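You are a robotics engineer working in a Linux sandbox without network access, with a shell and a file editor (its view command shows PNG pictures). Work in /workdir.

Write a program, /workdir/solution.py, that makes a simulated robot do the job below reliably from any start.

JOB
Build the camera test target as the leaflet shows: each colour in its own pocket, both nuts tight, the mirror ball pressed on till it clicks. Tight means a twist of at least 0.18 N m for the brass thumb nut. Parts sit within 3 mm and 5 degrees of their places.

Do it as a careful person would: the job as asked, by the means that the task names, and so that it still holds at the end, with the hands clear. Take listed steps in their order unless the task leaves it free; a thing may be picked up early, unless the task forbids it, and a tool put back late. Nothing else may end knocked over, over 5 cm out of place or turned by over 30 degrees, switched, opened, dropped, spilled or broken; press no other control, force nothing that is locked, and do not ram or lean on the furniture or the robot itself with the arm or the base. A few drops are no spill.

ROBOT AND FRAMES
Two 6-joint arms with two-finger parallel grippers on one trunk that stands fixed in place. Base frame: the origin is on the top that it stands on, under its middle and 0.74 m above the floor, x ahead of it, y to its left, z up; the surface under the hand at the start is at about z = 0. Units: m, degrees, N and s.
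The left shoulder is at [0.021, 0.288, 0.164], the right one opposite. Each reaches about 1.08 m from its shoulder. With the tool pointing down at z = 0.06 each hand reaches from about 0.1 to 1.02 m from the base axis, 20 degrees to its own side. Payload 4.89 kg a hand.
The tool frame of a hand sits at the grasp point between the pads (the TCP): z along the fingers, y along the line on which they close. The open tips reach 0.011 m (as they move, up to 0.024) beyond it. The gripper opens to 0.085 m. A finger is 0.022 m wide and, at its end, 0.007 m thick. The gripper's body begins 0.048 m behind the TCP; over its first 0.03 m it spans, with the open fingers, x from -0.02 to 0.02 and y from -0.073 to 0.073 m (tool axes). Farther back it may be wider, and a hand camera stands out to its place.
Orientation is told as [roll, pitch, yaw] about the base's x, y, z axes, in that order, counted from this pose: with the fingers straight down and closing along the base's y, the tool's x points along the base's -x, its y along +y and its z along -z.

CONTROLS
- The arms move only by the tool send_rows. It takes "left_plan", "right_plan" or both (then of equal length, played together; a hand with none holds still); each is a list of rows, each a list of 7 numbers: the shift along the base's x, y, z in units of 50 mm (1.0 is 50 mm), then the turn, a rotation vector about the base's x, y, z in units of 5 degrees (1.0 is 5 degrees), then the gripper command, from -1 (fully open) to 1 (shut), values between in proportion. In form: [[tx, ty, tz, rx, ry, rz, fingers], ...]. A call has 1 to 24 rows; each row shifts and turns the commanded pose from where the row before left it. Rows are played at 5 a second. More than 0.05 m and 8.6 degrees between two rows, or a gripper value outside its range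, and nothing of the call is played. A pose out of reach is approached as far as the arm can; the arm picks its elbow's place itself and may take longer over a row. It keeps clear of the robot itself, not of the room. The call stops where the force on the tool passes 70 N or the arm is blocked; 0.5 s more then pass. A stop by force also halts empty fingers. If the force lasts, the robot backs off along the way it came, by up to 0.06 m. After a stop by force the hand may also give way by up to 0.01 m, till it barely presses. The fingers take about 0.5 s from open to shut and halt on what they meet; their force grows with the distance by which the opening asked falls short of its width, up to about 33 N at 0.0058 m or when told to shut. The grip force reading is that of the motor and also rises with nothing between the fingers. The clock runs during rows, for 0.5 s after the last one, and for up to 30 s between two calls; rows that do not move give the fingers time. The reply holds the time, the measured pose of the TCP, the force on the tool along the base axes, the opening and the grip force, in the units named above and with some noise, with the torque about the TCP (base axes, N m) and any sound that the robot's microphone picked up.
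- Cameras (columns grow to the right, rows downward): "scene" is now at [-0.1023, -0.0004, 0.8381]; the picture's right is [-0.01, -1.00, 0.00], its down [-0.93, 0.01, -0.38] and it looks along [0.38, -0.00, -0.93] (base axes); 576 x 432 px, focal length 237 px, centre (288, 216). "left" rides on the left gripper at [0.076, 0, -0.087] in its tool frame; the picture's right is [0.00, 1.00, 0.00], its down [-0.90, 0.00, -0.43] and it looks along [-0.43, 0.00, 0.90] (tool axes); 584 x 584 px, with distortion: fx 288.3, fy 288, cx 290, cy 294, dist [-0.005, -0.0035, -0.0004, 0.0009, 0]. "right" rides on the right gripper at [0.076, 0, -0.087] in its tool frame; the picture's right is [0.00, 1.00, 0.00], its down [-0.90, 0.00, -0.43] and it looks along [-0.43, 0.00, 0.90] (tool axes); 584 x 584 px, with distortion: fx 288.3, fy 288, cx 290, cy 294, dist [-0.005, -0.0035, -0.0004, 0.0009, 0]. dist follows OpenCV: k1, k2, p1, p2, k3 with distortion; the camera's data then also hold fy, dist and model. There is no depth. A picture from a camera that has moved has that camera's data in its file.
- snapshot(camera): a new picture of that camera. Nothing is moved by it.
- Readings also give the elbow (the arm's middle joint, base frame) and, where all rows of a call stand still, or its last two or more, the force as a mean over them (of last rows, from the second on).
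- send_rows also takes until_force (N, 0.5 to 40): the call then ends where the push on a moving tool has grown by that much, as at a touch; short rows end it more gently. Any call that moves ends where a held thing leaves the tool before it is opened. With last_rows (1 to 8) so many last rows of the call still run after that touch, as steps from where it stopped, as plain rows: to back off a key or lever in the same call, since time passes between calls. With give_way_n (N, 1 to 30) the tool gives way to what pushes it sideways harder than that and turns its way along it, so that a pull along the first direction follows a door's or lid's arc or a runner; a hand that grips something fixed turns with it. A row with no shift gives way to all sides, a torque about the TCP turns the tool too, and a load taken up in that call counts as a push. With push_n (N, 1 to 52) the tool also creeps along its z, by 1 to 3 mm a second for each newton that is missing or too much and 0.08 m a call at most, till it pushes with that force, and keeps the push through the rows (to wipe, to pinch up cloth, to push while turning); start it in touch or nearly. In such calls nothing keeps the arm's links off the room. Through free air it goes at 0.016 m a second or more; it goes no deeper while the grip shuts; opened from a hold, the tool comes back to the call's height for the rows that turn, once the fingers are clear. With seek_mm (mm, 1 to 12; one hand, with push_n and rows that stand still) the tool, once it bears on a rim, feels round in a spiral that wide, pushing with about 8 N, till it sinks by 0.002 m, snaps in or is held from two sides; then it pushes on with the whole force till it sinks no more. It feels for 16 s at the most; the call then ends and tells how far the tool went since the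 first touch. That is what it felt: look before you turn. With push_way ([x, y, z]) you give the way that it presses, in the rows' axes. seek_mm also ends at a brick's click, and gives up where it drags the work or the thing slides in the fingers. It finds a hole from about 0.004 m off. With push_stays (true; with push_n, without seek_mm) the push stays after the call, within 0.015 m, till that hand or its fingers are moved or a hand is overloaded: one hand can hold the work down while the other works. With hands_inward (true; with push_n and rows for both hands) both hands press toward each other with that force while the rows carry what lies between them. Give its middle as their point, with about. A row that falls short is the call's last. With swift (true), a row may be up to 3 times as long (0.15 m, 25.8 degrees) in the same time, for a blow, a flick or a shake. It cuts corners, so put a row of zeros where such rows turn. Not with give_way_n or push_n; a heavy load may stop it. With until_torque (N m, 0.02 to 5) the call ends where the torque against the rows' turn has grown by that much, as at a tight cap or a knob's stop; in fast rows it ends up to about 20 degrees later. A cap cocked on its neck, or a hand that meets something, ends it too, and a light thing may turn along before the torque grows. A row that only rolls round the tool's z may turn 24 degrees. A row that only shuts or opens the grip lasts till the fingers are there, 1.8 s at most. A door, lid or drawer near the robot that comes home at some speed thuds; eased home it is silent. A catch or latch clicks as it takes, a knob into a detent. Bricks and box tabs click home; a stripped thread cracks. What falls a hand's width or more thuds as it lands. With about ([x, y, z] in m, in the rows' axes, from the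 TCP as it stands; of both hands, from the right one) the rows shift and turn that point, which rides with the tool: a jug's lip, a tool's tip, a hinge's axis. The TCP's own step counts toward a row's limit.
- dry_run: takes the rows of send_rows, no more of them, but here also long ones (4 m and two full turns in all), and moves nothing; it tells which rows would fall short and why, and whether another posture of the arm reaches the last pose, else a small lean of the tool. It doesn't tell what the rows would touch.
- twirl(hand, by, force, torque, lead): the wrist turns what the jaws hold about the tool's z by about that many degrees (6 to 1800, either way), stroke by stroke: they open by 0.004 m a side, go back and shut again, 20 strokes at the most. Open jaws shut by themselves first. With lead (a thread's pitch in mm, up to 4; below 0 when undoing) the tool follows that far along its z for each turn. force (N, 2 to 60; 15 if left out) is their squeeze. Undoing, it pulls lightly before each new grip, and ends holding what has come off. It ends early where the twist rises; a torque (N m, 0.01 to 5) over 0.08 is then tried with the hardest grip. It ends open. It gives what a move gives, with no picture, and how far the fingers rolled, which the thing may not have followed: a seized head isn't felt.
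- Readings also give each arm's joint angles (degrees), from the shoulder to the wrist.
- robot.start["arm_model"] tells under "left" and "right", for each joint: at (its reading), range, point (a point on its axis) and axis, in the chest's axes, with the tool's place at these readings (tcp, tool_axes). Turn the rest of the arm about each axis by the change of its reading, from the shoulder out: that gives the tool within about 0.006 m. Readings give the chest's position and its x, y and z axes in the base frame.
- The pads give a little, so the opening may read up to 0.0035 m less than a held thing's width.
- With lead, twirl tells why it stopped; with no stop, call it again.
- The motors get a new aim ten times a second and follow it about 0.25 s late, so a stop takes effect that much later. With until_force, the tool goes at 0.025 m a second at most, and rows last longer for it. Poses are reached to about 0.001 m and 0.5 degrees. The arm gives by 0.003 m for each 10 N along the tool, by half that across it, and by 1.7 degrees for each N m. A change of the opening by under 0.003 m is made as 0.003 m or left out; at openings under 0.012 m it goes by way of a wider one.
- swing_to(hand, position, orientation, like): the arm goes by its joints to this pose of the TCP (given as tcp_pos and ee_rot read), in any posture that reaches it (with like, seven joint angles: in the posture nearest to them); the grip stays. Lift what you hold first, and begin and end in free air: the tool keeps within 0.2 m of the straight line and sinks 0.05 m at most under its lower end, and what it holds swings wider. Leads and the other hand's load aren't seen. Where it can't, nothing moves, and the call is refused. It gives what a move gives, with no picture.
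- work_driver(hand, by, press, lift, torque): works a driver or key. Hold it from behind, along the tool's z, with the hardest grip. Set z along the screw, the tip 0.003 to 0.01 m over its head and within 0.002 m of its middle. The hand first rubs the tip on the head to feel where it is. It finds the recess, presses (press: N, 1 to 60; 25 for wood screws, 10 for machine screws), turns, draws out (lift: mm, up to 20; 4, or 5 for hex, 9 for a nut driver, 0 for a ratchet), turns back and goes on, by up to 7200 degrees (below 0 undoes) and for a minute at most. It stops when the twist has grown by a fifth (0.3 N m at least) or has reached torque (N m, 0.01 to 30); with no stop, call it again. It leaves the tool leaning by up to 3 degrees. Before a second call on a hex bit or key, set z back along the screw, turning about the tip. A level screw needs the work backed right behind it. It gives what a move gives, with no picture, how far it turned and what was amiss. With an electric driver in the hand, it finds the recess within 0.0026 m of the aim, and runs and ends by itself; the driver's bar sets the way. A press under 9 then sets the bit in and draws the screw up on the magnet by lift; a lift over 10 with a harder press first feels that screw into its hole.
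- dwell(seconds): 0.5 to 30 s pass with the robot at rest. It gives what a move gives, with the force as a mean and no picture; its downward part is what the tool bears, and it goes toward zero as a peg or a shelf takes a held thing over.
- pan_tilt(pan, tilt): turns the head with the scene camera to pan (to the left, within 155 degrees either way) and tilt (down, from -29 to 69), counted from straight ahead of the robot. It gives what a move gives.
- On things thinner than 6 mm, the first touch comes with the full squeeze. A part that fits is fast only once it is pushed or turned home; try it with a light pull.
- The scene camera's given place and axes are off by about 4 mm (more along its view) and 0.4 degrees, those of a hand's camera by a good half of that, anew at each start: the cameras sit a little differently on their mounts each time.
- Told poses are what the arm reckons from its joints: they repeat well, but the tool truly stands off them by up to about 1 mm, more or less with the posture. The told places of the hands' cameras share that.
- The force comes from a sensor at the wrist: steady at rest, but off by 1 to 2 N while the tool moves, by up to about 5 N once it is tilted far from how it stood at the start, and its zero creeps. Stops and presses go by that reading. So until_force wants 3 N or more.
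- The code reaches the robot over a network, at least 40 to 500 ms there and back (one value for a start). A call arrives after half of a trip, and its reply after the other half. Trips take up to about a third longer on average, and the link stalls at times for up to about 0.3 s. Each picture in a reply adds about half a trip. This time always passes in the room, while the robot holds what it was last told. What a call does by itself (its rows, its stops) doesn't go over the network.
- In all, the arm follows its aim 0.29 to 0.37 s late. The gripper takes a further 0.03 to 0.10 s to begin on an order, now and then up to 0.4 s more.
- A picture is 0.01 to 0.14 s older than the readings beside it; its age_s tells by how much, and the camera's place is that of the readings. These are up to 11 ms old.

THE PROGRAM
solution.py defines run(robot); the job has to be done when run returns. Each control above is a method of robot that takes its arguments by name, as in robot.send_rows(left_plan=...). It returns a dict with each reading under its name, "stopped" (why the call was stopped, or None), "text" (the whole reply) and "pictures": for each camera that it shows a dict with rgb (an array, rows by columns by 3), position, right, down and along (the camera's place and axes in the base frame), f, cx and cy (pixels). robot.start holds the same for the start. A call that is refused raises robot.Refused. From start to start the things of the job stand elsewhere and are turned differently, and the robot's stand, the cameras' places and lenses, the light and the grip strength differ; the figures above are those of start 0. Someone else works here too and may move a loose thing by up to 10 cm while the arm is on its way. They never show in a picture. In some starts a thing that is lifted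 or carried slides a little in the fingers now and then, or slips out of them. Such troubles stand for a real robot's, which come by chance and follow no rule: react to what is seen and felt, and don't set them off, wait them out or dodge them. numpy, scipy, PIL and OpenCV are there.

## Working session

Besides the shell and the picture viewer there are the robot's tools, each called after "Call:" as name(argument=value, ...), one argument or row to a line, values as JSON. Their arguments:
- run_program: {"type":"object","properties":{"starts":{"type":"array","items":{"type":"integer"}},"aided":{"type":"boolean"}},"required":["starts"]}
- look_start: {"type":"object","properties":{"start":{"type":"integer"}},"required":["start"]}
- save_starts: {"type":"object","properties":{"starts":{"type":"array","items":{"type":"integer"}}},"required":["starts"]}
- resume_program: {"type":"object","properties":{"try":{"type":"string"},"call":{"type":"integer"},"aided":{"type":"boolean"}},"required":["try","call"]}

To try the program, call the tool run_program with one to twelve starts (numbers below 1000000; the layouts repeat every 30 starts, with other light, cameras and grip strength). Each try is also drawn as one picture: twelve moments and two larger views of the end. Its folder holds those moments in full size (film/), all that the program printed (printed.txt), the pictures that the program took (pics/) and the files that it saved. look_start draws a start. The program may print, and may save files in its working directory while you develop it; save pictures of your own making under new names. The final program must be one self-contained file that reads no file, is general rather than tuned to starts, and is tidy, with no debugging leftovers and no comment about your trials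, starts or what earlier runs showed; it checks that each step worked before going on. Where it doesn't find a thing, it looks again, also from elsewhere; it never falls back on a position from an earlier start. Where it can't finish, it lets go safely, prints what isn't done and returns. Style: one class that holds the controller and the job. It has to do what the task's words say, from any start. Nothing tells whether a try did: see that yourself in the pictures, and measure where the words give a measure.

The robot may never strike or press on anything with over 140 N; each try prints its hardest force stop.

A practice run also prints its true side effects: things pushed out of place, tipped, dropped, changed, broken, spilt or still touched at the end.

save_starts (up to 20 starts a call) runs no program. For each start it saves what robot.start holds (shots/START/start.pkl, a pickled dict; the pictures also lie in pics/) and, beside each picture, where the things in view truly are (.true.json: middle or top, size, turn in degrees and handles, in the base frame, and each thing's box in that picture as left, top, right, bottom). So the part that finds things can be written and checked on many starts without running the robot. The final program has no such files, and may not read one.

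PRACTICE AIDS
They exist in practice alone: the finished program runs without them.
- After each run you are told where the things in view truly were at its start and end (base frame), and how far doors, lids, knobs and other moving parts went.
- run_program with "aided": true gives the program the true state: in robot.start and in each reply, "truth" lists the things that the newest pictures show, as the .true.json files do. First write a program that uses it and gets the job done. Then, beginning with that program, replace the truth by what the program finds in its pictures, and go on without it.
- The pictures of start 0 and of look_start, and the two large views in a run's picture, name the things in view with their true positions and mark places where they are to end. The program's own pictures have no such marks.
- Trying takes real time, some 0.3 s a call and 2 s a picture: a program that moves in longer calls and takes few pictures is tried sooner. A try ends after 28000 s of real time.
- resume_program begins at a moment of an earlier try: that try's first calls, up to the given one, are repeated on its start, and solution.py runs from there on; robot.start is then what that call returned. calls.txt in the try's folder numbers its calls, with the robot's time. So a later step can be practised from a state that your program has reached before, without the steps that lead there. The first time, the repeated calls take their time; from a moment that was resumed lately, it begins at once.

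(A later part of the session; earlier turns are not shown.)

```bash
        return self.look_at(hand, point, choices, distance)

    def surveys(self, hand, y):
        """Pairs of pictures from high up, each with the area that it covers: first near y, then farther off."""
        side = SIDE[hand]
        middles = [side * np.clip(side * y, -0.1, 0.21)] + sorted((0.21 * side, 0, -0.18 * side), key=lambda m: abs(m - y))
        for count, middle in enumerate(middles):
            x, height = (0.32, 0.32) if count % 2 == 0 else (0.29, 0.29)
            views = []
            for across in sorted((middle - 0.09, middle + 0.09), key=lambda value: abs(value - self.aim[hand][1])):
                self.travel(hand, np.array([x + 0.04 * (side * across > 0.25) * (count % 2), across, height, 0, 0, 0]))
                views.append(self.look(hand))
            yield views, (0.07, self.rear + 0.08, middle - 0.33, middle + 0.33)

    def set_base(self, place):
        self.base = levelled(place)
        self.base[2, 3] = 0
        self.rear = max(self.rear, carried(place, corners([(-0.118, 0.118), (-0.09, 0.09), (0,)]))[:, 0].max() + 0.025)

    def search_base(self, hand):
        for views, area in self.surveys(hand, 0.08 * SIDE[hand]):
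            for shown in (views, views[1:]):
                places = [self.fit(shown, "base", place, (0.005, 0.005, 0.004, 0.002, 0.002, 0.03))
                          for place in self.candidates(shown, "base", area, 3)]
                ratings = [self.rating(shown, "base", place) for place in places]
                if max(ratings, default=0) > PARTS["base"].plain:
                    return self.set_base(places[np.argmax(ratings)])
        raise RuntimeError("the base isn't to be seen")

    def calibrate(self, hand):
        """Finds how the camera really sits on the hand, from five pictures of the base."""
        for attempt in range(3):
            if self.base is None or attempt:
                self.search_base(hand)
            middle = carried(self.base, (0, 0, PLATE_TOP))
            views = [self.look_at(hand, middle, [np.multiply(angles, share) for share in (1, 0.7, 0.4)], distance)
                     for angles, distance in (((0, 0, 0), 0.22), ((0, 0, 70), 0.24), ((25, 0, 0), 0.24),
                                              ((-25, 0, 0), 0.24), ((0, 0, -70), 0.20))]
            place = self.fit(views, "base", self.base, (0.005, 0.005, 0, 0, 0, 0.02), (10, 8, 5, 3, 2, 1.5, 1.5),
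                             calibrate=True)
            if min(self.rating([view], "base", place) for view in views) > 0.6:
                labels = carried(place, corners([(-0.0815, -0.0425, 0.0425, 0.0815), (0.0435, 0.0825), (PLATE_TOP,)]))
                whites = [self.colour_at(view, labels) for view in views]
                self.white[hand] = np.median([white for white in whites if white is not None], 0)
                self.calibrated.add(hand)
                return self.set_base(place)
            self.correction[hand] = np.eye(4)
        raise RuntimeError("the pictures of the base don't agree")

    def base_in(self, views):
        """Follows the base in these pictures; False if it isn't near where it was."""
        place = self.fit(views, "base", self.base, (0.003, 0.003, 0.0003, 0.001, 0.001, 0.02), (6, 4, 2.5, 1.5, 1.5))
        found = min(self.rating([view], "base", place) for view in views) > PARTS["base"].plain
        if found:
            self.set_base(place)
        return found

    def look_at_base(self, hand, both_sides=False):
        for _ in range(3):
            middle = carried(self.base, (0, 0, PLATE_TOP))
            if both_sides:
                views = [self.look_at(hand, middle, [(roll, 0, 0), (roll / 2, 0, 0), (0, 0, 3 * roll)], 0.22)
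                         for roll in (-22, 22)]
            else:
                views = [self.look_down(hand, middle, np.clip(self.aim[hand][5], -70, 70))]
            if self.base_in(views):
                return views
            self.search_base(hand)
        raise RuntimeError("the base isn't plain to see")

    def top_colour(self, views, kind, place):
        """The colour of the part's top, from the view with the least glare."""
        ring = carried(place, circle((0, 0, PARTS[kind].face), 0.008 if kind == "nut" else 0.011, 12)[:, :3])
        colours = [colour / self.white[view.hand] for view in views
                   for colour in [self.colour_at(view, ring)] if colour is not None]
        return min(colours, key=np.sum, default=np.zeros(3))

    def misfit(self, name, views, place):
        """How little the thing at this place looks like the named part; under 1 it may be that part."""
        kind = kind_of(name)
        doubt = (1 - self.rating(views, kind, place)) / (1 - PARTS[kind].plain)
        if kind == "block":
            off_colour = np.linalg.norm(np.sqrt(self.top_colour(views, kind, place)) - np.sqrt(COLOURS[name])) / 0.4
            return max(doubt, off_colour) if max(doubt, off_colour) > 1 else 0.3 * doubt + 0.7 * off_colour
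        if kind == "nut":
            red, _, blue = self.top_colour(views, kind, place)
            return doubt + (red < 1.6 * blue)
        return doubt

    def is_free(self, kind, place):
        """Whether a loose part can lie there: not inside the base, nor where one of its kind is built in."""
        x, y, z = carried(inverse(self.base), place[:3, 3])
        if kind != "ball" and abs(x) < 0.105 and abs(y) < 0.08 and z < 0.005:
            return False
        return all(np.hypot(x - SEATS[name][0], y - SEATS[name][1]) > 0.012 for name in self.seated if kind_of(name) == kind)

    def note_parts(self, views, area, kind):
        """Notes where the loose parts of one kind lie in these pictures."""
        names = [name for name in SEATS if kind_of(name) == kind and name not in self.seated]
        places = [self.fit(views, kind, place, (0.004, 0.004, 0.004, 0.01, 0.01, 0.1))
                  for place in self.candidates(views, kind, area, 4 if kind == "mask" else 20)]
        distinct = []
        for place in sorted(places, key=lambda place: -self.rating(views, kind, place)):
            if self.is_free(kind, place) and all(np.linalg.norm(place[:2, 3] - other[:2, 3]) > 0.02 for other in distinct):
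                distinct.append(place)
        misfits = np.minimum([[self.misfit(name, views, place) for place in distinct] for name in names], 1)
        for row, column in zip(*linear_sum_assignment(misfits.reshape(len(names), -1))):
            if misfits[row, column] < 1:
                self.places[names[row]] = distinct[column]
                self.homes.setdefault(names[row], distinct[column])

    def search(self, hand, name, y):
        for views, area in self.surveys(hand, y):
            self.base_in(views)
            self.note_parts(views, area, kind_of(name))
            if name in self.places:
                return
        raise RuntimeError("it isn't to be seen")

E
cat > src/p4_job.py <<'E'
    # ---------------------------------------------------------------- handling

    def grips(self, hand, name, place, lean, opening):
        """The poses with this lean that hold the part at this place, each with its cost, cheapest first."""
        kind = kind_of(name)
        period, (low, high) = PARTS[kind].period, YAW_RANGE[hand]
        yaws = wrap(heading(place)) + period * np.arange(-4, 5) if period else np.arange(low, high, 15)
        cloud, ranked = self.obstacles(but=name), []
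        for yaw in yaws[(yaws >= low) & (yaws <= high)]:
            pose = grip_pose(kind, place, yaw, lean)
            strain = self.strain(hand, pose)
            if strain < 25:
                ranked.append((3 * self.crowding(pose, opening, cloud) + self.rear_risk(pose, opening) + 0.3 * strain
                               + abs(yaw + 10 * SIDE[hand]) / 25, pose))
        return sorted(ranked, key=lambda choice: choice[0])

    def best_grip(self, hand, choices):
        for cost, pose in choices[:6]:
            if self.reachable(hand, raised(self.aim[hand], 0.05), raised(pose, 0.1), pose):
                return cost, pose
        return np.inf, None

    def plan_grip(self, hand, name, place):
        """The pose in which to take the part, with a lean that suits its seat too."""
        part, seat = PARTS[kind_of(name)], self.base @ frame(SEATS[name])
        best_cost, best = np.inf, None
        for rank, lean in enumerate(part.leans):
            takes = self.grips(hand, name, place, lean, part.approach)
            puts = self.grips(hand, name, seat, lean, part.release)
            if takes and puts and 2 * rank + takes[0][0] + puts[0][0] < best_cost:
                cost, pose = self.best_grip(hand, takes)
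                cost += 2 * rank + (self.best_grip(hand, puts)[0] if cost < best_cost else 0)
                if cost < best_cost:
                    best_cost, best = cost, pose
        if best is None:
            raise RuntimeError("no grip reaches it")
        return best

    def close_look(self, hand, name, place, yaw):
        if name == "ball":
            return [self.look_at(hand, carried(place, (0, 0, 0.025)), choices, 0.21) for choices in (
                [(roll * SIDE[hand], 0, turn) for roll in (45, 35, -35) for turn in (0, 20 * SIDE[hand])],
                [(-45 * SIDE[hand], 0, -turn * SIDE[hand]) for turn in (120, 135, 105)]
                + [(roll * SIDE[hand], 0, turn * SIDE[hand]) for roll in (45, 35) for turn in (50, -35, 0)])]
        return [self.look_down(hand, carried(place, (0, 0, PARTS[kind_of(name)].face)), yaw, 0.24 if name == "mask" else 0.19)]

    def pick(self, hand, name):
        kind = kind_of(name)
        part = PARTS[kind]
        self.work_with(hand)
        place = self.places[name]
        grip = self.plan_grip(hand, name, place)
        views = self.close_look(hand, name, place, grip[5])
        tilts = 0.03 if kind in ("mask", "block") else 0.005
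        spread = (0.003, 0.003, 0.002, tilts, tilts, 0.08)
        place = self.fit(views, kind, place, spread, (6, 4, 2.5, 1.5))
        if self.misfit(name, views, place) > 1:
            raise RuntimeError("it isn't where it was")
        self.travel(hand, raised(grip, 0.06), opening=part.approach)
        views.append(self.look(hand))
        place = self.fit(views, kind, place, spread)
        if self.rating(views[-1:], kind, place) < 0.8 * part.plain:
            raise RuntimeError("it was moved")
        place = facing(place, grip[5], part.period)
        grip = grip_pose(kind, place, grip[5] + wrap(heading(place) - grip[5]), grip[4])
        self.move(hand, raised(grip, 0.035), rest=1)
        self.move(hand, grip, until_force=5)
        if self.measured(hand)[2] > grip[2] + 0.004:
            raise RuntimeError("the fingers met something")
        if self.reading["stopped"]:
            self.move(hand, raised(self.aim[hand], 0.003))
        self.move(hand, opening=0)
        self.held = SimpleNamespace(name=name, kind=kind, source=place, pose=self.measured(hand),
                                    place=self.centred(kind, inverse(tool_frame(self.measured(hand))) @ place))
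        del self.places[name]
        self.check_hold(hand)

    @staticmethod
    def centred(kind, held):
        """The part's place in the tool frame once the jaws have squared it up between them."""
        hold = (0, 0, PARTS[kind].hold)
        squared = frame(carried(held, hold) * [1, 0, 1], (0, np.arctan2(held[0, 2], held[2, 2]), 0))
        return squared @ frame(np.negative(hold))

    def check_hold(self, hand):
        if abs(self.gap(hand) - PARTS[self.held.kind].width) > 0.004:
            raise RuntimeError("it isn't in the fingers")

    def carry(self, hand, goal):
        """Brings the held part to the goal, no higher than it needs to clear what lies on the way."""
        cloud = self.obstacles()
        start, way = self.aim[hand][:2], goal[:2] - self.aim[hand][:2]
        along = np.clip((cloud[:, :2] - start) @ way / (way @ way + 1e-9), 0, 1)
        near = np.linalg.norm(cloud[:, :2] - start - along[:, None] * way, axis=1) < PARTS[self.held.kind].radius + 0.06
        hanging = self.aim[hand][2] - (tool_frame(self.aim[hand]) @ self.held.place)[2, 3]
        self.travel(hand, goal, level=cloud[near, 2].max(initial=0.03) + 0.012 + hanging)
        self.check_hold(hand)

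    def follow_held(self, view):
        """Sees how the part now lies between the fingers, and strikes it out of the picture."""
        held, part = self.held, PARTS[self.held.kind]
        was = view.tool @ held.place
        pivot = view.tool @ frame(carried(held.place, (0, 0, part.hold)))
        pitch = {"nut": 0.02, "ball": 0.01}.get(held.kind, 0.04)
        place = self.fit([view], held.kind, was, (0.0005, 0.0003, 0.0005, 0.003, pitch / 4, 0.003), (2.5, 1.5, 1.5), pivot)
        rating = self.rating([view], held.kind, place)
        for x, z in ((0, 0), (0.003, 0), (-0.003, 0), (0.007, 0), (-0.007, 0), (0, 0.005)):
            guess = pivot @ frame((x, 0, z)) @ inverse(pivot) @ was
            slid = self.fit([view], held.kind, guess, (0.003, 0.0004, 0.003, 0.005, pitch, 0.005), (8, 5, 3, 2, 1.5), pivot)
            if self.rating([view], held.kind, slid) > rating + 0.06:
                place, rating = slid, self.rating([view], held.kind, slid) - 0.06
        if rating < 0.7 * part.plain:
            raise RuntimeError("it lies askew in the fingers")
        held.place = inverse(view.tool) @ place
        points = part.outline[:, :3]
        if held.kind == "ball":
            points = ball_outline(carried(inverse(place), self.camera(view)[:3, 3]))[:, :3]
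        self.strike_out(view, carried(place, points), 4)

    def seat_pose(self, name, near):
        """The hand's pose, nearest to `near`, that brings the held part onto its seat."""
        seat = facing(self.base @ frame(SEATS[name]), near[5], PARTS[kind_of(name)].period)
        return pose_of(seat @ inverse(self.held.place), near)

    def line_up(self, hand, name):
        """Carries the held part over its seat and looks at both; returns the pose that seats it."""
        part = PARTS[self.held.kind]
        for _ in range(3):
            choices = self.grips(hand, name, self.base @ frame(SEATS[name]), round(self.held.pose[4]), part.release)
            near = self.best_grip(hand, choices)[1]
            if near is None:
                raise RuntimeError("its seat is out of reach")
            goal = self.seat_pose(name, near)
            self.carry(hand, raised(goal, part.lead + 0.018))
            view = self.look(hand)
            self.follow_held(view)
            place = self.fit([view], "base", self.base, (0.0005, 0.0005, 0.0002, 0.0005, 0.0005, 0.001), (3, 2, 1.5, 1.5))
            rating, share = self.agreement(view, "base", place)
            if share < 0.04 or rating > 0.5:
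                self.base = place
                return self.seat_pose(name, goal)
            self.search_base(hand)
        raise RuntimeError("the base isn't plain to see")

    def above_seat(self, hand, name):
        return (tool_frame(self.measured(hand)) @ self.held.place)[2, 3] - SEATS[name][2]

    def put(self, hand, name):
        """Lowers the held part into its seat, feeling for the way in if it lands on the rim."""
        part = PARTS[self.held.kind]
        for attempt in range(3):
            goal = self.line_up(hand, name)
            self.move(hand, raised(goal, part.lead + 0.005), rest=2)
            self.move(hand, raised(goal, part.lead + 0.004), rest=1)
            self.move(hand, raised(goal, -0.004), until_force=5)
            self.check_hold(hand)
            if name == "ball":
                self.press(hand, goal)
            if self.above_seat(hand, name) > part.play and attempt:
                self.feel_for_hole(hand, name)
            if -0.004 < self.above_seat(hand, name) < part.play:
                self.move(hand, opening=part.release)
                self.held = None
                self.move(hand, raised(self.aim[hand], 0.05))
                return
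            self.move(hand, raised(self.aim[hand], 0.015))
        raise RuntimeError("it doesn't go into its seat")

    def press(self, hand, goal):
        self.move(hand, raised(goal, -0.009), until_force=24)

    def feel_for_hole(self, hand, name):
        self.move(hand, rest=3, push_n=24 if name == "ball" else 9, seek_mm=4, push_way=[0, 0, -1])
        self.aim[hand] = self.measured(hand)

    def let_go(self, hand):
        """Frees the hand, setting down whatever it still holds where that first lay."""
        held = self.held
        if held is not None and self.gap(hand) > 0.006:
            home = facing(levelled(self.homes[held.name]), held.pose[5], PARTS[held.kind].period)
            goal = pose_of(home @ inverse(held.place), held.pose)
            try:
                self.carry(hand, raised(goal, 0.02))
            except RuntimeError as trouble:
                print(f"{held.name}: {trouble}")
                goal = np.r_[self.aim[hand][:2], goal[2], self.aim[hand][3:]]
            if self.gap(hand) > 0.006:
                self.move(hand, raised(goal, -0.012), until_force=5)
        self.held = None
        self.move(hand, opening=max(self.opening[hand], min(self.gap(hand) + 0.012, OPEN)))
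        self.move(hand, raised(self.aim[hand], np.clip(0.13 - self.aim[hand][2], 0, 0.1)))

    def sits(self, name, views):
        """Whether the pictures show the part on its seat."""
        kind = kind_of(name)
        seat = self.base @ frame(SEATS[name])
        tilts = 0.04 if kind in ("mask", "block") else 0.005
        place = self.fit(views, kind, seat, (0.002, 0.002, 0.001 * len(views), tilts, tilts, 0.03))
        off = inverse(seat) @ place
        if self.misfit(name, views, place) > 1 or np.linalg.norm(off[:3, 3]) > 0.003 or tilt(off) > 4:
            return False
        if name == "mask":
            self.mask_on_base = inverse(self.base) @ place
        return True

    def install(self, name):
        """Takes the part from wherever it lies to its seat, and sees that it sits."""
        hands = ["right", "left"] if name in POCKETS else ["left", "right"]
        y = 0.25 * SIDE[hands[0]]
        for _ in range(8):
            hand = hands[0]
            try:
                if name not in self.places:
                    self.search(hand, name, y)
                y = self.places[name][1, 3]
                self.pick(hand, name)
                self.put(hand, name)
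                y = self.base[1, 3]
                self.seated.add(name)
                if name == "mask":
                    self.mask_on_base = frame(SEATS[name])
                if self.sits(name, self.look_at_base(hand, both_sides=name == "mask")):
                    return
                raise RuntimeError("it doesn't sit right")
            except RuntimeError as trouble:
                print(f"{name}: {trouble}")
                if self.held is not None and self.gap(hand) < 0.006:
                    y = self.aim[hand][1]
                self.let_go(hand)
                self.seated.discard(name)
                self.places.pop(name, None)
                if name == "mask":
                    self.mask_on_base = None
                if "reach" in str(trouble):
                    hands.reverse()
        raise RuntimeError(f"the {name} isn't in its place")

    # ---------------------------------------------------------------- screwing

    def over_nut(self, name):
        """Brings a hand down round the nut; returns it, and the yaws between which it is free to turn there."""
        nut = self.base @ frame(SEATS[name])
        nut[2, 3] = self.nut_levels[name]
        cloud = self.obstacles(but=name)
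        for hand, sweep in itertools.product(("left",), (165, 120, 75)):
            self.work_with(hand)
            low, high = YAW_RANGE[hand]
            spans = []
            for start in np.arange(high - 10, low + sweep, -15):
                poses = [grip_pose("nut", nut, yaw, 0) for yaw in np.linspace(start, start - sweep, 8)]
                risk = max(self.rear_risk(pose, 0.034) + 3 * self.crowding(pose, 0.034, cloud) for pose in poses)
                spans.append((risk + abs(start - sweep / 2) / 30, poses))
            for _, poses in sorted(spans, key=lambda span: span[0])[:5]:
                if self.reachable(hand, raised(self.aim[hand], 0.05), raised(poses[0], 0.05), *poses):
                    self.travel(hand, raised(poses[0], 0.03), level=0.1, opening=0.036)
                    self.move(hand, poses[0], until_force=5)
                    if self.measured(hand)[2] > poses[0][2] + 0.004:
                        raise RuntimeError(f"the fingers met something over the {name}")
                    return hand, poses[0][5], poses[-1][5]
        raise RuntimeError(f"the {name} is out of reach")

    def turn_nut(self, hand, name, by, **options):
        """Turns the gripped nut clockwise, following it down its thread."""
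        yaw = self.aim[hand][5]
        stopped = self.move(hand, self.aim[hand] - [0, 0, PITCH * by / 360, 0, 0, by], **options)
        self.nut_levels[name] -= PITCH * (yaw - self.aim[hand][5]) / 360
        return stopped

    def regrip_nut(self, hand, name, yaw, opening):
        nut = self.base @ frame((*SEATS[name][:2], self.nut_levels[name]))
        if self.opening[hand] < 0.03:
            self.move(hand, opening=0.034)
        self.move(hand, grip_pose("nut", nut, yaw, 0), turn=22)
        self.move(hand, opening=opening)
        if abs(self.gap(hand) - PARTS["nut"].width) > 0.004:
            raise RuntimeError(f"the {name} isn't between the fingers")

    def leave_nut(self, hand):
        self.move(hand, opening=0.036)
        self.move(hand, raised(self.aim[hand], 0.04))

    def run_down(self, name, level):
        """Spins the nut down till its foot should be at this level."""
        hand, first, last = self.over_nut(name)
        while self.nut_levels[name] > level + 0.0001:
            self.regrip_nut(hand, name, first, 0.022)
            self.turn_nut(hand, name, min(first - last, (self.nut_levels[name] - level) / PITCH * 360), turn=22)
        self.leave_nut(hand)

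    def tighten(self, name, torque):
        """Turns the nut in small steps till it holds against this twist; False if it doesn't within a turn."""
        hand, first, last = self.over_nut(name)
        start, holds = self.nut_levels[name], False
        while not holds and start - self.nut_levels[name] < 0.8 * PITCH:
            self.regrip_nut(hand, name, first, 0)
            rest, twists = self.reading[hand + "_torque"][2], [0.0]
            while not holds and self.aim[hand][5] > last:
                self.turn_nut(hand, name, 15 if twists[-1] < 0.06 else 7, rest=1)
                twists.append(self.reading[hand + "_torque"][2] - rest)
                holds = min(twists[-2:]) > torque or twists[-1] > 1.4 * torque + 0.05
            self.note(name, np.round(twists, 2).tolist())
        self.leave_nut(hand)
        return holds

    def screw_nuts(self):
        for name in STUDS:
            self.install(name)
            self.nut_levels[name] = SEATS[name][2]
            self.run_down(name, NUT_SNUG)
        for torque in (0.09, TIGHT, TIGHT):
            waiting = list(STUDS)
            for _ in range(10):
                self.look_at_base("left")
                waiting = [name for name in waiting if not self.tighten(name, torque)]
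                if not waiting:
                    break
            else:
                raise RuntimeError(f"the {waiting[0]} isn't tight")

    # ---------------------------------------------------------------- the job

    def note(self, *words):
        pass

    def get_ready(self):
        for hand in SIDE:
            self.move(hand, raised(self.aim[hand], max(0.38 - self.aim[hand][2], 0)))
            self.park(hand)
        for hand, kinds in (("left", ("mask", "nut", "ball")), ("right", ("block",))):
            self.calibrate(hand)
            views, area = next(self.surveys(hand, 0.25 * SIDE[hand]))
            for kind in kinds:
                self.note_parts(views, area, kind)

    def fill_pockets(self):
        for _ in range(3):
            for name in POCKETS:
                if name not in self.seated:
                    self.install(name)
            views = self.look_at_base("right", both_sides=True)
            self.seated = {name for name in POCKETS if self.sits(name, views)}
            if len(self.seated) == len(POCKETS):
                return
        raise RuntimeError("not every block sits in its pocket")

    def build(self):
        steps = [("the pockets filled", self.fill_pockets), ("the mask laid on", lambda: self.install("mask")),
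                 ("both nuts tight", self.screw_nuts), ("the mirror ball pressed on", lambda: self.install("ball"))]
        try:
            self.get_ready()
            while steps:
                steps[0][1]()
                steps.pop(0)
        except (RuntimeError, self.robot.Refused) as trouble:
            print(f"Stopped: {trouble}. Not done: {', '.join(label for label, _ in steps)}.")
            if self.working:
                self.let_go(self.working)
        else:
            print("The camera test target is built.")
        if self.working:
            self.park(self.working)


def run(robot):
    TargetBuilder(robot).build()
E
sed -i 's/^BALL_RADIUS = 0.020/PITCH = 0.001\nNUT_SNUG = 0.0327\nTIGHT = 0.26\nBALL_RADIUS = 0.020/' src/p0_head.py
sed -i 's/^        self.held = None$/        self.held = None\n        self.nut_levels = {}/' src/p1_motion.py
cat > src/dev.py <<'E'


import pickle, traceback
np.set_printoptions(precision=1, suppress=True, linewidth=200)
class Tap:
    def __init__(s, r): s.r = r; s.start = r.start; s.Refused = r.Refused; s.last = None
    def __getattr__(s, n):
        def f(**k):
            s.n = getattr(s, 'n', 0) + 1 if 'n' in s.__dict__ else 1
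            o = getattr(s.r, n)(**k)
            if n == 'snapshot': s.last = o
            t = o['text']
            if 'heard' in t: print('      HEARD', s.n, [l for l in t.split('\n') if 'heard' in l])
            if o.get('stopped') and 'changed by as much' not in o['stopped']: print('      STOP', s.n, o['stopped'])
            if 'seek_mm' in k: print('      SEEK', [l for l in t.split('\n') if not l.startswith(('left', 'right', 'chest', 'head', 'time'))])
            return o
        return f
def rel(a, b):
    d = inverse(a) @ b; return np.r_[d[:3, 3] * 1e3, np.degrees(cv2.Rodrigues(d[:3, :3])[0].ravel())]
def xyz(p): return np.r_[p[:3, 3] * 1e3, heading(p), tilt(p)]
class Dev(TargetBuilder):
    V = []
    def note(s, *w): print(f"   [{s.robot.n} {s.reading['time_s']:.0f}s v{len(s.V)-1}]", *w)
    def look(s, hand):
        v = super().look(hand); o = s.robot.last; p = dict(o['pictures'][hand]); rgb = p.pop('rgb'); n = f'v{len(s.V):02d}'
        cv2.imwrite(n + '.png', rgb[:, :, ::-1])
        s.V.append(dict(name=n, hand=hand, pic=p, truth=o.get('truth'), pose=s.measured(hand), gap=s.gap(hand), call=s.robot.n, corr=s.correction[hand].copy(),
            base=None if s.base is None else s.base.copy(), seated=set(s.seated), mob=s.mask_on_base, places=dict(s.places), white=dict(s.white), held=None if s.held is None else dict(vars(s.held))))
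        return v
    def truth(s, name):
        k = {'nut': 'nut', 'ball': 'ball', 'mask': 'window'}.get(kind_of(name), name)
        return [(t['centre'][:2], t['foot_top_z'][0], t['yaw'], t['tilt']) for t in s.robot.last.get('truth') or [] if k in t['name']] or ''
    def calibrate(s, h):
        super().calibrate(h); s.note('cal', h, rel(np.eye(4), s.correction[h]), xyz(s.base))
    def note_parts(s, v, a, k):
        super().note_parts(v, a, k); s.note('found', {n.split()[0]: xyz(p).round().astype(int).tolist()[:4] for n, p in s.places.items() if kind_of(n) == k})
    def pick(s, h, n):
        super().pick(h, n); s.note('picked', n, h, xyz(s.held.source), 'pose', s.held.pose[4:], s.gap(h), s.truth(n))
    def follow_held(s, v):
        a = s.held.place; v0 = SimpleNamespace(**vars(v)); v0.free = v.free.copy()
        try: super().follow_held(v)
        finally: s.note('  held', rel(a, s.held.place), 'r%.2f' % s.rating([v0], s.held.kind, v.tool @ s.held.place), xyz(v.tool @ s.held.place), s.truth(s.held.name)); s.hv = v; s.b0 = s.base
    def line_up(s, h, n):
        g = super().line_up(h, n); s.note('  base', rel(s.b0, s.base), '%.2f %.2f' % s.agreement(s.hv, 'base', s.base), 'goal', g[3:]); s.goal = g; return g
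    def above_seat(s, h, n):
        z = super().above_seat(h, n)
        if getattr(s, 'zn', 0) != s.robot.n: s.note('  above %.1f' % (z * 1e3), 'err', (s.measured(h) - s.goal) * [1e3, 1e3, 1e3, 1, 1, 1], 'F', s.reading[h + '_contact_force']); s.zn = s.robot.n
        return z
    def fit(s, *a, **k):
        s.lastfit = super().fit(*a, **k); return s.lastfit
    def sits(s, n, v):
        r = super().sits(n, v); p = s.lastfit
        if not r or len(v) == 1 or n == 'mask': s.note('  sits', n, r, rel(s.base @ frame(SEATS[n]), p), '%.2f' % s.misfit(n, v, p), s.truth(n))
        return r
def run(robot):
    j = Dev(Tap(robot))
    try: j.build()
    except Exception: print(traceback.format_exc())
    pickle.dump(Dev.V, open('views.pkl', 'wb'))
E
cat > src/build.py <<'E'
import glob,sys
s=''.join(open(f).read() for f in sorted(glob.glob('/workdir/src/p*.py')))
if 'final' not in sys.argv: s+=open('/workdir/src/dev.py').read()
for a in sys.argv[1:]:
    if a.endswith('.py'): s+=open(a).read()
open('/workdir/solution.py','w').write(s); compile(s,'s','exec')
E
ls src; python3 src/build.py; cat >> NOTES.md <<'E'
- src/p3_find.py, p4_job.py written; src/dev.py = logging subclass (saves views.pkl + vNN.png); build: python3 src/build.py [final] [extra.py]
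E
```

```text
build.py
dev.py
p0_head.py
p0b_parts.py
p1_motion.py
p2_sight.py
p3_find.py
p4_job.py
```

Call:
run_program(
  starts=[0],
  aided=true,
)

```text
start 0: the program ran to its end; ended at 1272 s after 1035 calls; force stops 0; side effects: none; picture: runs/015_start0/film.png
truly, at the start (base frame, m): target base middle [0.23, 0.019, 0.02], turned -93.0 degrees; red block middle [0.225, -0.289, 0.013], turned 92.0 degrees; green block middle [0.311, -0.347, 0.013], turned -91.0 degrees; blue block middle [0.233, -0.194, 0.013], turned -91.0 degrees; white block middle [0.318, -0.258, 0.013], turned 151.0 degrees; grey block middle [0.231, -0.346, 0.013], turned -91.0 degrees; yellow block middle [0.313, -0.195, 0.013], turned -91.0 degrees; window mask middle [0.298, 0.315, 0.025], turned -90.0 degrees; brass thumb nut middle [0.196, 0.39, 0.012], turned -90.0 degrees; brass thumb nut middle [0.196, 0.32, 0.012], turned -90.0 degrees; mirror ball middle [0.192, 0.245, 0.035], turned -90.0 degrees; target leaflet middle [0.518, 0.042, 0.133], turned -95.0 degrees; yellow t-shirt middle [0.518, -0.371, 0.036], its own corners (two of the hem, then the upper outer ends) [[0.439, -0.375, 0.005], [0.511, -0.367, 0.005], [0.567, -0.469, 0.005], [0.463, -0.294, 0.005]], the middle of its top edge [0.602, -0.394, 0.009], 20% lying open; blue washing tub middle [0.515, -0.38, 0.043], turned -90.0 degrees; block tray middle [0.272, -0.27, 0.006], turned -91.0 degrees
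truly, at the end (base frame, m): target base middle [0.228, 0.017, 0.02], turned -93.0 degrees; red block middle [0.235, 0.073, 0.019], turned 87.0 degrees; green block middle [0.233, 0.017, 0.019], turned 177.0 degrees; blue block middle [0.229, -0.038, 0.019], turned -93.0 degrees; white block middle [0.18, 0.076, 0.019], turned 177.0 degrees; grey block middle [0.176, 0.02, 0.019], turned -93.0 degrees; yellow block middle [0.174, -0.035, 0.019], turned -93.0 degrees; window mask middle [0.203, 0.018, 0.038], turned -93.0 degrees; brass thumb nut middle [0.21, 0.123, 0.04], turned 171.0 degrees; brass thumb nut middle [0.198, -0.085, 0.04], turned -114.0 degrees; mirror ball middle [0.256, 0.017, 0.045], turned -82.0 degrees; yellow t-shirt middle [0.518, -0.371, 0.036], its own corners (two of the hem, then the upper outer ends) [[0.439, -0.375, 0.005], [0.511, -0.367, 0.005], [0.567, -0.469, 0.005], [0.463, -0.294, 0.005]], the middle of its top edge [0.602, -0.394, 0.009], 20% lying open; blue washing tub middle [0.515, -0.38, 0.043], turned -90.0 degrees; folded blue t-shirt middle [0.535, 0.485, 0.031], turned -89.0 degrees; folded red t-shirt middle [0.545, 0.489, 0.01], turned -91.0 degrees; mask tray middle [0.26, 0.315, 0.008], turned -90.0 degrees
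14.9   0.1] [([0.211, 0.123], 0.032, 75.0, 0), ([0.201, -0.085], 0.06, -37.0, 3)]
   [626 742s v103]   base [ 0.8 -0.2  0.1  0.   0.   0.1] 0.84 0.43 goal [  0.  25. -15.]
   [629 746s v103]   above -1.8 err [ 0.3  0.6 -1.9  0.2  0.1  0.2] F [1.1, 0.3, 0.9]
   [635 752s v104]   sits second nut True [-0.2 -0.  -0.1 -0.   0.   0. ] 0.73 [([0.211, 0.123], 0.032, 75.0, 0), ([0.199, -0.085], 0.038, -37.0, 0)]
   [710 885s v105] first nut [0.0, 0.03, 0.04, 0.03, 0.04, 0.04, 0.0, 0.05, 0.03, 0.04, 0.05, 0.05, 0.06]
   [719 898s v105] first nut [0.0, 0.07, 0.09, 0.09, 0.09, 0.11, 0.15]
   [739 924s v105] second nut [0.0, 0.05, 0.05, 0.06, 0.08, 0.09, 0.08, 0.09, 0.09, 0.11, 0.08, 0.11, 0.1]
   [753 942s v106] first nut [0.0, 0.29, 0.33]
   [776 971s v106] second nut [0.0, 0.01, 0.12, 0.13, 0.18, 0.12, 0.15, 0.16, 0.18, 0.17, 0.24, 0.31, 0.26, 0.25, 0.3, 0.34]
   [790 990s v107] first nut [0.0, 0.0, 0.5]
   [802 1005s v107] second nut [0.0, 0.11, 0.01, 0.34, 0.37]
   [826 1036s v110] picked ball left [191.6 244.5   4.1 -15.    0.2] pose [ 19.9 -15.1] 0.0388 [([0.192, 0.245], 0.004, -90.0, 0)]
   [830 1039s v111]   held [ 1.3 -0.3 -2.8 -0.   0.  -0. ] r0.74 [295.   12.7  52.1 -15.2   0.1] [([0.294, 0.014], 0.053, -90.0, 5)]
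   [830 1039s v111]   base [-0.  -0.2  0.2  0.   0.  -0.1] 0.82 0.84 goal [  0.  20. -15.]
   [834 1045s v111]   above 4.7 err [ 0.8 -1.3  4.4 -0.1  0.3 -0.1] F [0.7, 0.2, 0.1]
   [839 1048s v112]   held [ 3.8 -0.2 -1.8 -0.   0.  -0. ] r0.68 [297.4  13.   53.5 -15.1   0.1] [([0.293, 0.016], 0.06, -90.0, 10)]
   [839 1048s v112]   base [-0.3 -0.1  0.2  0.   0.  -0. ] 0.84 0.84 goal [  0.  20. -15.]
   [843 1054s v112]   above -1.0 err [ 0.6 -3.2 -1.4 -0.9 -0.1 -0.2] F [-3.9, -6.1, 20.9]
   [849 1061s v113]   sits ball False [ 0.   0.9  0.1 -0.  -0.   0. ] 1.38 [([0.256, 0.017], 0.01, -82.0, 60)]
ball: it doesn't sit right
   [857 1069s v115] found {'ball': [248, 15, 2, 0]}
ball: it isn't where it was
   [885 1099s v119] found {'ball': [248, 14, 3, 0]}
ball: it isn't where it was
   [911 1128s v123] found {'ball': [248, 15, 2, 0]}
ball: it isn't where it was
   [937 1157s v127] found {'ball': [247, 15, 1, 0]}
ball: it isn't where it was
   [961 1186s v131] found {'ball': [248, 15, 5, 0]}
ball: it isn't where it was
   [983 1215s v135] found {'ball': [248, 15, 2, 0]}
ball: it isn't where it was
   [1011 1244s v139] found {'ball': [248, 15, 3, 0]}
ball: it isn't where it was
Stopped: the ball isn't in its place. Not done: the mirror ball pressed on.
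```

```bash
cd /workdir; cat $(ls -d runs/* | tail -1)/printed.txt | cut -c1-230
```

```text
   [32 37s v6] cal left [ 2.7 -1.2 -1.4 -0.   0.2 -0.1] [230.   18.    0.  -93.4   0. ]
   [38 45s v8] found {'mask': [297, 314, 16, 90]}
   [38 45s v8] found {'first': [195, 389, 4, 0], 'second': [195, 320, 3, 0]}
   [38 45s v8] found {'ball': [190, 245, 1, 0]}
   [60 75s v13] cal right [ 0.1 -2.3 -7.   0.1  0.1  0. ] [230.3  18.    0.  -93.4   0. ]
   [66 83s v15] found {'blue': [233, -194, 4, -1], 'green': [311, -347, 4, -1], 'red': [225, -289, 4, 2], 'yellow': [313, -195, 4, -1], 'grey': [231, -346, 4, 0], 'white': [318, -258, 4, 61]}
   [78 97s v17] picked blue block right [ 233.4 -194.     4.1   -0.4    0.3] pose [ 0.  -0.3] 0.036 [([0.233, -0.194], 0.004, -91.0, 0)]
   [82 100s v18]   held [ 1.  -0.  -5.5 -0.  -1.5  0. ] r0.62 [232.1 -37.5  29.6  -3.5   1.7] [([0.231, -0.038], 0.03, -94.0, 2)]
   [82 100s v18]   base [-0.3  0.1 -0.2  0.  -0.   0. ] 0.82 0.60 goal [ 0.   1.7 -3.4]
   [85 105s v18]   above -0.8 err [ 0.8  0.4 -0.6 -0.1  0.3 -0.1] F [-0.3, 0.7, 1.1]
   [91 110s v19]   sits blue block True [-0.2 -0.7 -0.1  1.2  0.2  0.2] 0.32 [([0.23, -0.037], 0.01, -94.0, 0)]
   [103 124s v21] picked green block right [ 311.5 -346.8    3.8   -0.8    0.2] pose [ 0.  -0.8] 0.036 [([0.311, -0.347], 0.004, -91.0, 0)]
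      STOP 106 stopped in row 6 (right hand): the held thing left the tool; the commanded pose is now the measured one
green block: the hand stopped on its way (stopped in row 6 (right hand): the held thing left the tool; the commanded pose is now the measured one)
   [114 134s v23] found {'red': [225, -289, 4, 2], 'yellow': [313, -195, 4, -1], 'grey': [231, -346, 4, 0], 'white': [318, -258, 4, 61], 'green': [304, -305, 4, 4]}
   [126 150s v25] picked green block right [ 303.9 -304.7    3.9   93.8    0.9] pose [-0.1 93.6] 0.036 [([0.303, -0.305], 0.004, -86.0, 0)]
   [130 155s v26]   held [ 3.5  0.  -3.4  0.  -0.1 -0. ] r0.75 [237.1  17.5  31.6  -3.2   0.3] [([0.234, 0.018], 0.035, 177.0, 1)]
   [130 155s v26]   base [-0.1  1.1  0.  -0.  -0.  -0. ] 0.74 0.42 goal [-0.   0.8 -3.4]
   [133 160s v26]   above 3.0 err [-0.5 -0.4  3.  -0.2  0.1  0.2] F [0.1, 1.1, 2.2]
   [138 163s v27]   held [ 0.2  0.   0.1  0.   0.1 -0. ] r0.74 [235.7  17.8  35.1  -3.7   0.4] [([0.232, 0.018], 0.038, 176.0, 1)]
   [138 163s v27]   base [ 0.   0.1 -0.  -0.  -0.   0. ] 0.76 0.42 goal [-0.   0.7 -3.3]
   [141 168s v27]   above 2.5 err [ 0.7  0.4  2.4  0.  -0.3  0. ] F [0.3, -0.3, -0.2]
   [147 173s v28]   sits green block True [ 0.1 -0.9  0.3  1.9  0.  -0.1] 0.22 [([0.235, 0.018], 0.01, 176.0, 0)]
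   [161 186s v30] picked red block right [ 225.1 -288.8    4.7    2.5    0.8] pose [20.1  2.6] 0.036 [([0.225, -0.289], 0.004, 92.0, 0)]
   [165 190s v31]   held [ 0.8 -0.1 -3.5  0.   1.7  0. ] r0.85 [238.5  73.4  31.8  -3.3   1.6] [([0.237, 0.074], 0.034, 87.0, 1)]
   [165 190s v31]   base [ 0.   0.5  0.   0.  -0.  -0. ] 0.82 0.46 goal [-0.  19.2 -3.4]
   [168 195s v31]   above -2.7 err [ 0.1  0.  -2.7  0.   0.1  0.2] F [-1.1, -0.6, 0.8]
   [174 201s v32]   sits red block True [ 0.1 -1.  -0.   1.1  0.1  0. ] 0.14 [([0.237, 0.074], 0.01, 86.0, 0)]
   [186 214s v34] picked yellow block right [ 313.7 -195.2    4.1   -0.7    1. ] pose [ 0.  -0.6] 0.036 [([0.313, -0.195], 0.004, -91.0, 0)]
   [190 217s v35]   held [ 2.2  0.  -3.4  0.  -0.5 -0. ] r0.91 [178.  -34.4  31.6  -3.4   0.6] [([0.175, -0.034], 0.034, -93.0, 1)]
   [190 217s v35]   base [-0.3  0.6  0.   0.  -0.   0. ] 0.75 0.36 goal [-0.   1.5 -3.3]
   [193 222s v35]   above 1.8 err [ 0.9  0.1  1.7 -0.1 -0.5 -0.1] F [4.1, 0.1, -2.0]
   [199 228s v36]   sits yellow block False [-0.4  0.3  0.1  0.1 -0.3 -0.2] 1.04 [([0.175, -0.034], 0.01, -94.0, 0)]
yellow block: it doesn't sit right
   [207 236s v38] found {'grey': [231, -346, 4, 0], 'white': [318, -258, 4, 61]}
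   [213 243s v40] found {'grey': [231, -330, 25, 0], 'white': [319, -259, 4, 61], 'yellow': [174, -35, 9, 86]}
   [225 257s v42] picked yellow block right [175.5 -34.1   8.7  -3.4   0.2] pose [-0.  -3.3] 0.036 [([0.175, -0.034], 0.01, -94.0, 0)]
   [229 259s v43]   held [ 0.4 -0.   0.3 -0.  -0.3  0. ] r0.84 [175.8 -34.7  34.8  -3.3   0.2] [([0.175, -0.035], 0.036, -93.0, 0)]
   [229 259s v43]   base [-0.5  0.2 -0.1  0.  -0.   0. ] 0.77 0.36 goal [ 0.   0.3 -3.4]
   [232 264s v43]   above -1.0 err [ 0.1  0.  -0.9 -0.   0.2 -0.4] F [-0.3, 0.8, 0.8]
   [238 270s v44]   sits yellow block False [ 0.2  0.6  0.1 -1.1 -0.2 -0.5] 1.01 [([0.174, -0.034], 0.01, -94.0, 0)]
yellow block: it doesn't sit right
   [246 278s v46] found {'grey': [231, -330, 25, 0], 'white': [318, -258, 5, 61], 'yellow': [174, -36, 8, 87]}
   [258 292s v48] picked yellow block right [173.8 -34.7  10.7  -3.    0.7] pose [ 0.  -3.1] 0.036 [([0.174, -0.034], 0.01, -94.0, 0)]
   [262 295s v49]   held [ 2.8  0.  -3.1  0.  -0.6 -0. ] r0.92 [177.7 -35.4  32.   -3.2   0.8] [([0.175, -0.035], 0.034, -93.0, 1)]
   [262 295s v49]   base [-0.5  0.5  0.   0.  -0.   0. ] 0.78 0.36 goal [-0.   1.3 -3.3]
   [265 299s v49]   above 2.3 err [ 1.2  0.4  2.3 -0.1 -0.2  0.2] F [3.5, -0.1, -2.3]
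   [271 305s v50]   sits yellow block False [-0.   0.8  0.3 -0.5 -0.3  0.1] 1.19 [([0.175, -0.034], 0.01, -93.0, 0)]
yellow block: it doesn't sit right
   [279 314s v52] found {'grey': [231, -330, 25, 0], 'white': [318, -258, 5, 61], 'yellow': [174, -36, 7, 86]}
   [291 328s v54] picked yellow block right [174.  -34.5   6.9  -3.5   0.7] pose [ 0.  -3.4] 0.036 [([0.175, -0.034], 0.01, -93.0, 0)]
   [295 331s v55]   held [ 3.9  0.   0.1  0.  -0.8 -0. ] r0.91 [178.4 -35.6  34.9  -3.5   0.6] [([0.176, -0.035], 0.038, -94.0, 1)]
   [295 331s v55]   base [-0.4  0.5  0.   0.  -0.   0. ] 0.75 0.36 goal [-0.   1.5 -3.4]
   [298 335s v55]   above 3.6 err [-0.4 -0.1  3.5 -0.3 -0.1 -0. ] F [0.3, -0.1, 1.9]
   [303 339s v56]   held [ 0.   0.  -0.   0.   0.1 -0. ] r0.89 [175.8 -34.7  35.4  -3.5   0.3] [([0.173, -0.034], 0.038, -94.0, 2)]
   [303 339s v56]   base [-0.1  0.  -0.   0.  -0.   0. ] 0.75 0.33 goal [-0.   1.4 -3.3]
   [306 343s v56]   above 2.8 err [ 1.   0.1  2.8  0.2  0.1 -0.1] F [1.9, -0.5, 0.7]
   [312 349s v57]   sits yellow block False [ 0.3  0.6  0.4 -1.   0.1 -0.2] 1.15 [([0.175, -0.035], 0.01, -93.0, 0)]
yellow block: it doesn't sit right
   [320 358s v59] found {'grey': [231, -330, 25, 0], 'white': [318, -259, 4, 61], 'yellow': [174, -36, 7, 86]}
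   [332 372s v61] picked yellow block right [176.5 -35.    8.2  -3.3   0.9] pose [ 0.  -3.3] 0.036 [([0.175, -0.035], 0.01, -93.0, 0)]
   [336 374s v62]   held [ 0.4  0.   0.2  0.   0.  -0. ] r0.84 [175.1 -35.   35.   -3.4   0.2] [([0.174, -0.035], 0.036, -94.0, 1)]
   [336 374s v62]   base [-0.4  0.6  0.   0.  -0.   0. ] 0.75 0.36 goal [-0.   0.9 -3.4]
   [339 379s v62]   above -1.4 err [ 0.5 -0.  -1.5  0.2  0.   0.1] F [0.1, -0.2, 0.7]
   [345 384s v63]   sits yellow block False [ 0.2  0.4  0.2 -1.2  0.2 -0.4] 1.05 [([0.174, -0.034], 0.01, -93.0, 0)]
yellow block: it doesn't sit right
   [353 394s v65] found {'grey': [231, -330, 25, 0], 'white': [318, -258, 4, 61]}
   [359 400s v67] found {'grey': [231, -330, 25, 0], 'white': [318, -258, 4, 61], 'yellow': [174, -35, 9, 86]}
   [371 414s v69] picked yellow block right [174.1 -34.8   9.8  -3.8   0.7] pose [ 0.  -3.6] 0.036 [([0.174, -0.034], 0.01, -93.0, 0)]
   [375 416s v70]   held [ 2.5 -0.  -2.3 -0.  -0.7 -0. ] r0.91 [177.4 -35.1  32.9  -3.6   0.9] [([0.175, -0.035], 0.035, -94.0, 1)]
   [375 416s v70]   base [-0.5  0.4  0.1  0.  -0.   0. ] 0.77 0.36 goal [ 0.   1.4 -3.3]
   [378 420s v70]   above 3.0 err [ 0.7  0.   2.9 -0.1 -0.2  0. ] F [1.6, -0.5, -0.3]
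   [384 426s v71]   sits yellow block False [0.1 0.3 0.3 0.3 0.1 0.3] 1.06 [([0.175, -0.034], 0.01, -93.0, 0)]
yellow block: it doesn't sit right
   [392 435s v73] found {'grey': [231, -330, 25, 0], 'white': [318, -258, 5, 61], 'yellow': [174, -36, 7, -3]}
   [404 449s v75] picked yellow block right [175.6 -35.    8.4  -2.2   0.8] pose [-0.1 -2.2] 0.036 [([0.175, -0.034], 0.01, -93.0, 0)]
   [408 452s v76]   held [ 2.3 -0.  -1.6 -0.  -0.8 -0. ] r0.89 [176.7 -35.   33.3  -3.3   0.7] [([0.174, -0.035], 0.036, -93.0, 1)]
   [408 452s v76]   base [-0.6  0.5 -0.   0.  -0.   0. ] 0.75 0.36 goal [-0.   1.4 -3.4]
   [411 456s v76]   above 2.9 err [ 0.3 -0.3  2.9  0.   0.4  0.1] F [0.0, -0.1, 1.5]
   [417 462s v77]   sits yellow block True [ 0.6  0.6 -0.1 -1.6  1.   0.3] 0.29 [([0.173, -0.035], 0.01, -93.0, 13)]
grey block: it isn't where it was
   [431 475s v80] found {'white': [318, -258, 4, 61], 'grey': [231, -346, 4, 0]}
   [443 489s v82] picked grey block right [ 231.8 -346.     4.3   -0.7    0.2] pose [20.  -0.9] 0.036 [([0.231, -0.346], 0.004, -91.0, 0)]
   [447 493s v83]   held [ 0.1 -0.  -2.3  0.   0.7 -0. ] r0.70 [178.4  20.3  32.9  -3.3   1. ] [([0.177, 0.021], 0.035, -94.0, 0)]
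   [447 493s v83]   base [ 0.1  1.4 -0.  -0.   0.   0. ] 0.81 0.21 goal [-0.  19.1 -3.3]
   [450 498s v83]   above -2.1 err [ 0.1 -0.  -2.1  0.   0.1  0.1] F [-0.8, -0.2, 0.9]
   [456 503s v84]   sits grey block True [-0.   0.3  0.1  2.5  0.   0. ] 0.31 [([0.178, 0.021], 0.01, -93.0, 0)]
   [468 516s v86] picked white block right [ 318.8 -258.     3.6  -29.1    1.1] pose [  0.  -29.1] 0.036 [([0.318, -0.258], 0.004, 151.0, 0)]
   [472 520s v87]   held [ 2.   0.  -2.5  0.  -0.7 -0. ] r0.83 [184.   76.6  32.3  -3.6   0.8] [([0.181, 0.077], 0.035, 176.0, 1)]
   [472 520s v87]   base [-0.1  0.3  0.  -0.  -0.   0. ] 0.73 0.27 goal [-0.   1.8 -3.3]
   [475 525s v87]   above 2.9 err [ 0.4  0.6  2.9 -0.1  0.1 -0.2] F [0.8, -0.9, 1.3]
   [481 530s v88]   sits white block True [-0.   0.2 -0.8  0.1 -0.4  0.1] 0.19 [([0.182, 0.078], 0.01, 176.0, 0)]
   [503 556s v92] picked mask left [297.9 314.6  17.7 -89.9   2.4] pose [  0.  -90.3] 0.0119 [([0.298, 0.315], 0.015, -90.0, 0)]
   [507 560s v93]   held [-0.6 -0.4 -2.7 -0.1  0.5  0.1] r0.82 [205.7  19.3  56.4 -93.4   0.4] [([0.206, 0.02], 0.055, -93.0, 1)]
   [507 560s v93]   base [-0.2 -0.3  0.1  0.  -0.   0. ] 0.91 0.45 goal [  0.1  -0.  -93.5]
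   [510 564s v93]   above 5.8 err [-0.2  0.   5.7  0.3 -0.1  0. ] F [-0.6, 0.2, -2.2]
   [515 568s v94]   held [ 0.3 -0.5 -0.1 -0.2 -0.8 -0. ] r0.79 [206.2  18.7  60.  -93.4   0.6] [([0.207, 0.02], 0.057, -93.0, 1)]
   [515 568s v94]   base [ 0.2  0.   0.2  0.  -0.  -0. ] 0.91 0.45 goal [  0.3   0.8 -93.5]
   [518 572s v94]   above 5.5 err [-0.3 -0.   5.2  0.1  0.1  0.1] F [-0.6, 0.5, -2.3]
      STOP 519 stopped in row 4 (left hand): it sank and bears again, or is held from two sides; the commanded pose is now the measured one
      SEEK ['the left tool went since the first touch: [-0.0018, -0.0007, -0.0048]', 'stopped in row 4 (left hand): it sank and bears again, or is held from two sides; the commanded pose is now the measured one']
   [519 582s v94]   above -0.1 err [-1.7 -0.6 -0.4 -0.1  1.3  0.2] F [-0.5, 0.5, -2.3]
   [529 594s v96]   sits mask True [ 0.2 -0.2  0.1 -0.  -0.  -0.1] 0.18 [([0.205, 0.019], 0.028, -93.0, 0)]
   [543 607s v98] picked first nut left [195.4 389.4   2.6 -15.    0.1] pose [ 29.9 -15.1] 0.0241 [([0.196, 0.39], 0.004, -90.0, 0), ([0.196, 0.32], 0.004, -90.0, 0)]
   [547 610s v99]   held [-0.2 -0.1  0.1  0.  -0.   0. ] r0.66 [210.2 122.7  58.9 -15.    0.2] [([0.211, 0.123], 0.059, -82.0, 4), ([0.196, 0.32], 0.004, -90.0, 0)]
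   [547 610s v99]   base [ 0.1 -0.1 -0.1  0.  -0.  -0. ] 0.92 0.20 goal [ -0.  30. -15.]
   [550 615s v99]   above 1.1 err [-0.1  0.4  1.2  0.  -0.1  0.1] F [0.1, 1.2, 2.4]
   [556 620s v100]   sits first nut True [-0.4  1.   0.2 -0.   0.  -0. ] 0.62 [([0.212, 0.124], 0.038, -73.0, 0), ([0.196, 0.32], 0.004, -90.0, 0)]
   [622 737s v102] picked second nut left [195.9 319.3   1.3 -60.    0. ] pose [ 25.  -60.1] 0.0245 [([0.211, 0.123], 0.032, 75.0, 0), ([0.196, 0.32], 0.004, -90.0, 0)]
   [626 742s v103]   held [ 0.9 -0.   0.2 -0.   0.   0. ] r0.62 [201.1 -85.3  59.2 -14.9   0.1] [([0.211, 0.123], 0.032, 75.0, 0), ([0.201, -0.085], 0.06, -37.0, 3)]
   [626 742s v103]   base [ 0.8 -0.2  0.1  0.   0.   0.1] 0.84 0.43 goal [  0.  25. -15.]
   [629 746s v103]   above -1.8 err [ 0.3  0.6 -1.9  0.2  0.1  0.2] F [1.1, 0.3, 0.9]
   [635 752s v104]   sits second nut True [-0.2 -0.  -0.1 -0.   0.   0. ] 0.73 [([0.211, 0.123], 0.032, 75.0, 0), ([0.199, -0.085], 0.038, -37.0, 0)]
   [710 885s v105] first nut [0.0, 0.03, 0.04, 0.03, 0.04, 0.04, 0.0, 0.05, 0.03, 0.04, 0.05, 0.05, 0.06]
   [719 898s v105] first nut [0.0, 0.07, 0.09, 0.09, 0.09, 0.11, 0.15]
   [739 924s v105] second nut [0.0, 0.05, 0.05, 0.06, 0.08, 0.09, 0.08, 0.09, 0.09, 0.11, 0.08, 0.11, 0.1]
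   [753 942s v106] first nut [0.0, 0.29, 0.33]
   [776 971s v106] second nut [0.0, 0.01, 0.12, 0.13, 0.18, 0.12, 0.15, 0.16, 0.18, 0.17, 0.24, 0.31, 0.26, 0.25, 0.3, 0.34]
   [790 990s v107] first nut [0.0, 0.0, 0.5]
   [802 1005s v107] second nut [0.0, 0.11, 0.01, 0.34, 0.37]
   [826 1036s v110] picked ball left [191.6 244.5   4.1 -15.    0.2] pose [ 19.9 -15.1] 0.0388 [([0.192, 0.245], 0.004, -90.0, 0)]
   [830 1039s v111]   held [ 1.3 -0.3 -2.8 -0.   0.  -0. ] r0.74 [295.   12.7  52.1 -15.2   0.1] [([0.294, 0.014], 0.053, -90.0, 5)]
   [830 1039s v111]   base [-0.  -0.2  0.2  0.   0.  -0.1] 0.82 0.84 goal [  0.  20. -15.]
   [834 1045s v111]   above 4.7 err [ 0.8 -1.3  4.4 -0.1  0.3 -0.1] F [0.7, 0.2, 0.1]
   [839 1048s v112]   held [ 3.8 -0.2 -1.8 -0.   0.  -0. ] r0.68 [297.4  13.   53.5 -15.1   0.1] [([0.293, 0.016], 0.06, -90.0, 10)]
   [839 1048s v112]   base [-0.3 -0.1  0.2  0.   0.  -0. ] 0.84 0.84 goal [  0.  20. -15.]
   [843 1054s v112]   above -1.0 err [ 0.6 -3.2 -1.4 -0.9 -0.1 -0.2] F [-3.9, -6.1, 20.9]
   [849 1061s v113]   sits ball False [ 0.   0.9  0.1 -0.  -0.   0. ] 1.38 [([0.256, 0.017], 0.01, -82.0, 60)]
ball: it doesn't sit right
   [857 1069s v115] found {'ball': [248, 15, 2, 0]}
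ball: it isn't where it was
   [885 1099s v119] found {'ball': [248, 14, 3, 0]}
ball: it isn't where it was
   [911 1128s v123] found {'ball': [248, 15, 2, 0]}
ball: it isn't where it was
   [937 1157s v127] found {'ball': [247, 15, 1, 0]}
ball: it isn't where it was
   [961 1186s v131] found {'ball': [248, 15, 5, 0]}
ball: it isn't where it was
   [983 1215s v135] found {'ball': [248, 15, 2, 0]}
ball: it isn't where it was
   [1011 1244s v139] found {'ball': [248, 15, 3, 0]}
ball: it isn't where it was
Stopped: the ball isn't in its place. Not done: the mirror ball pressed on.
```

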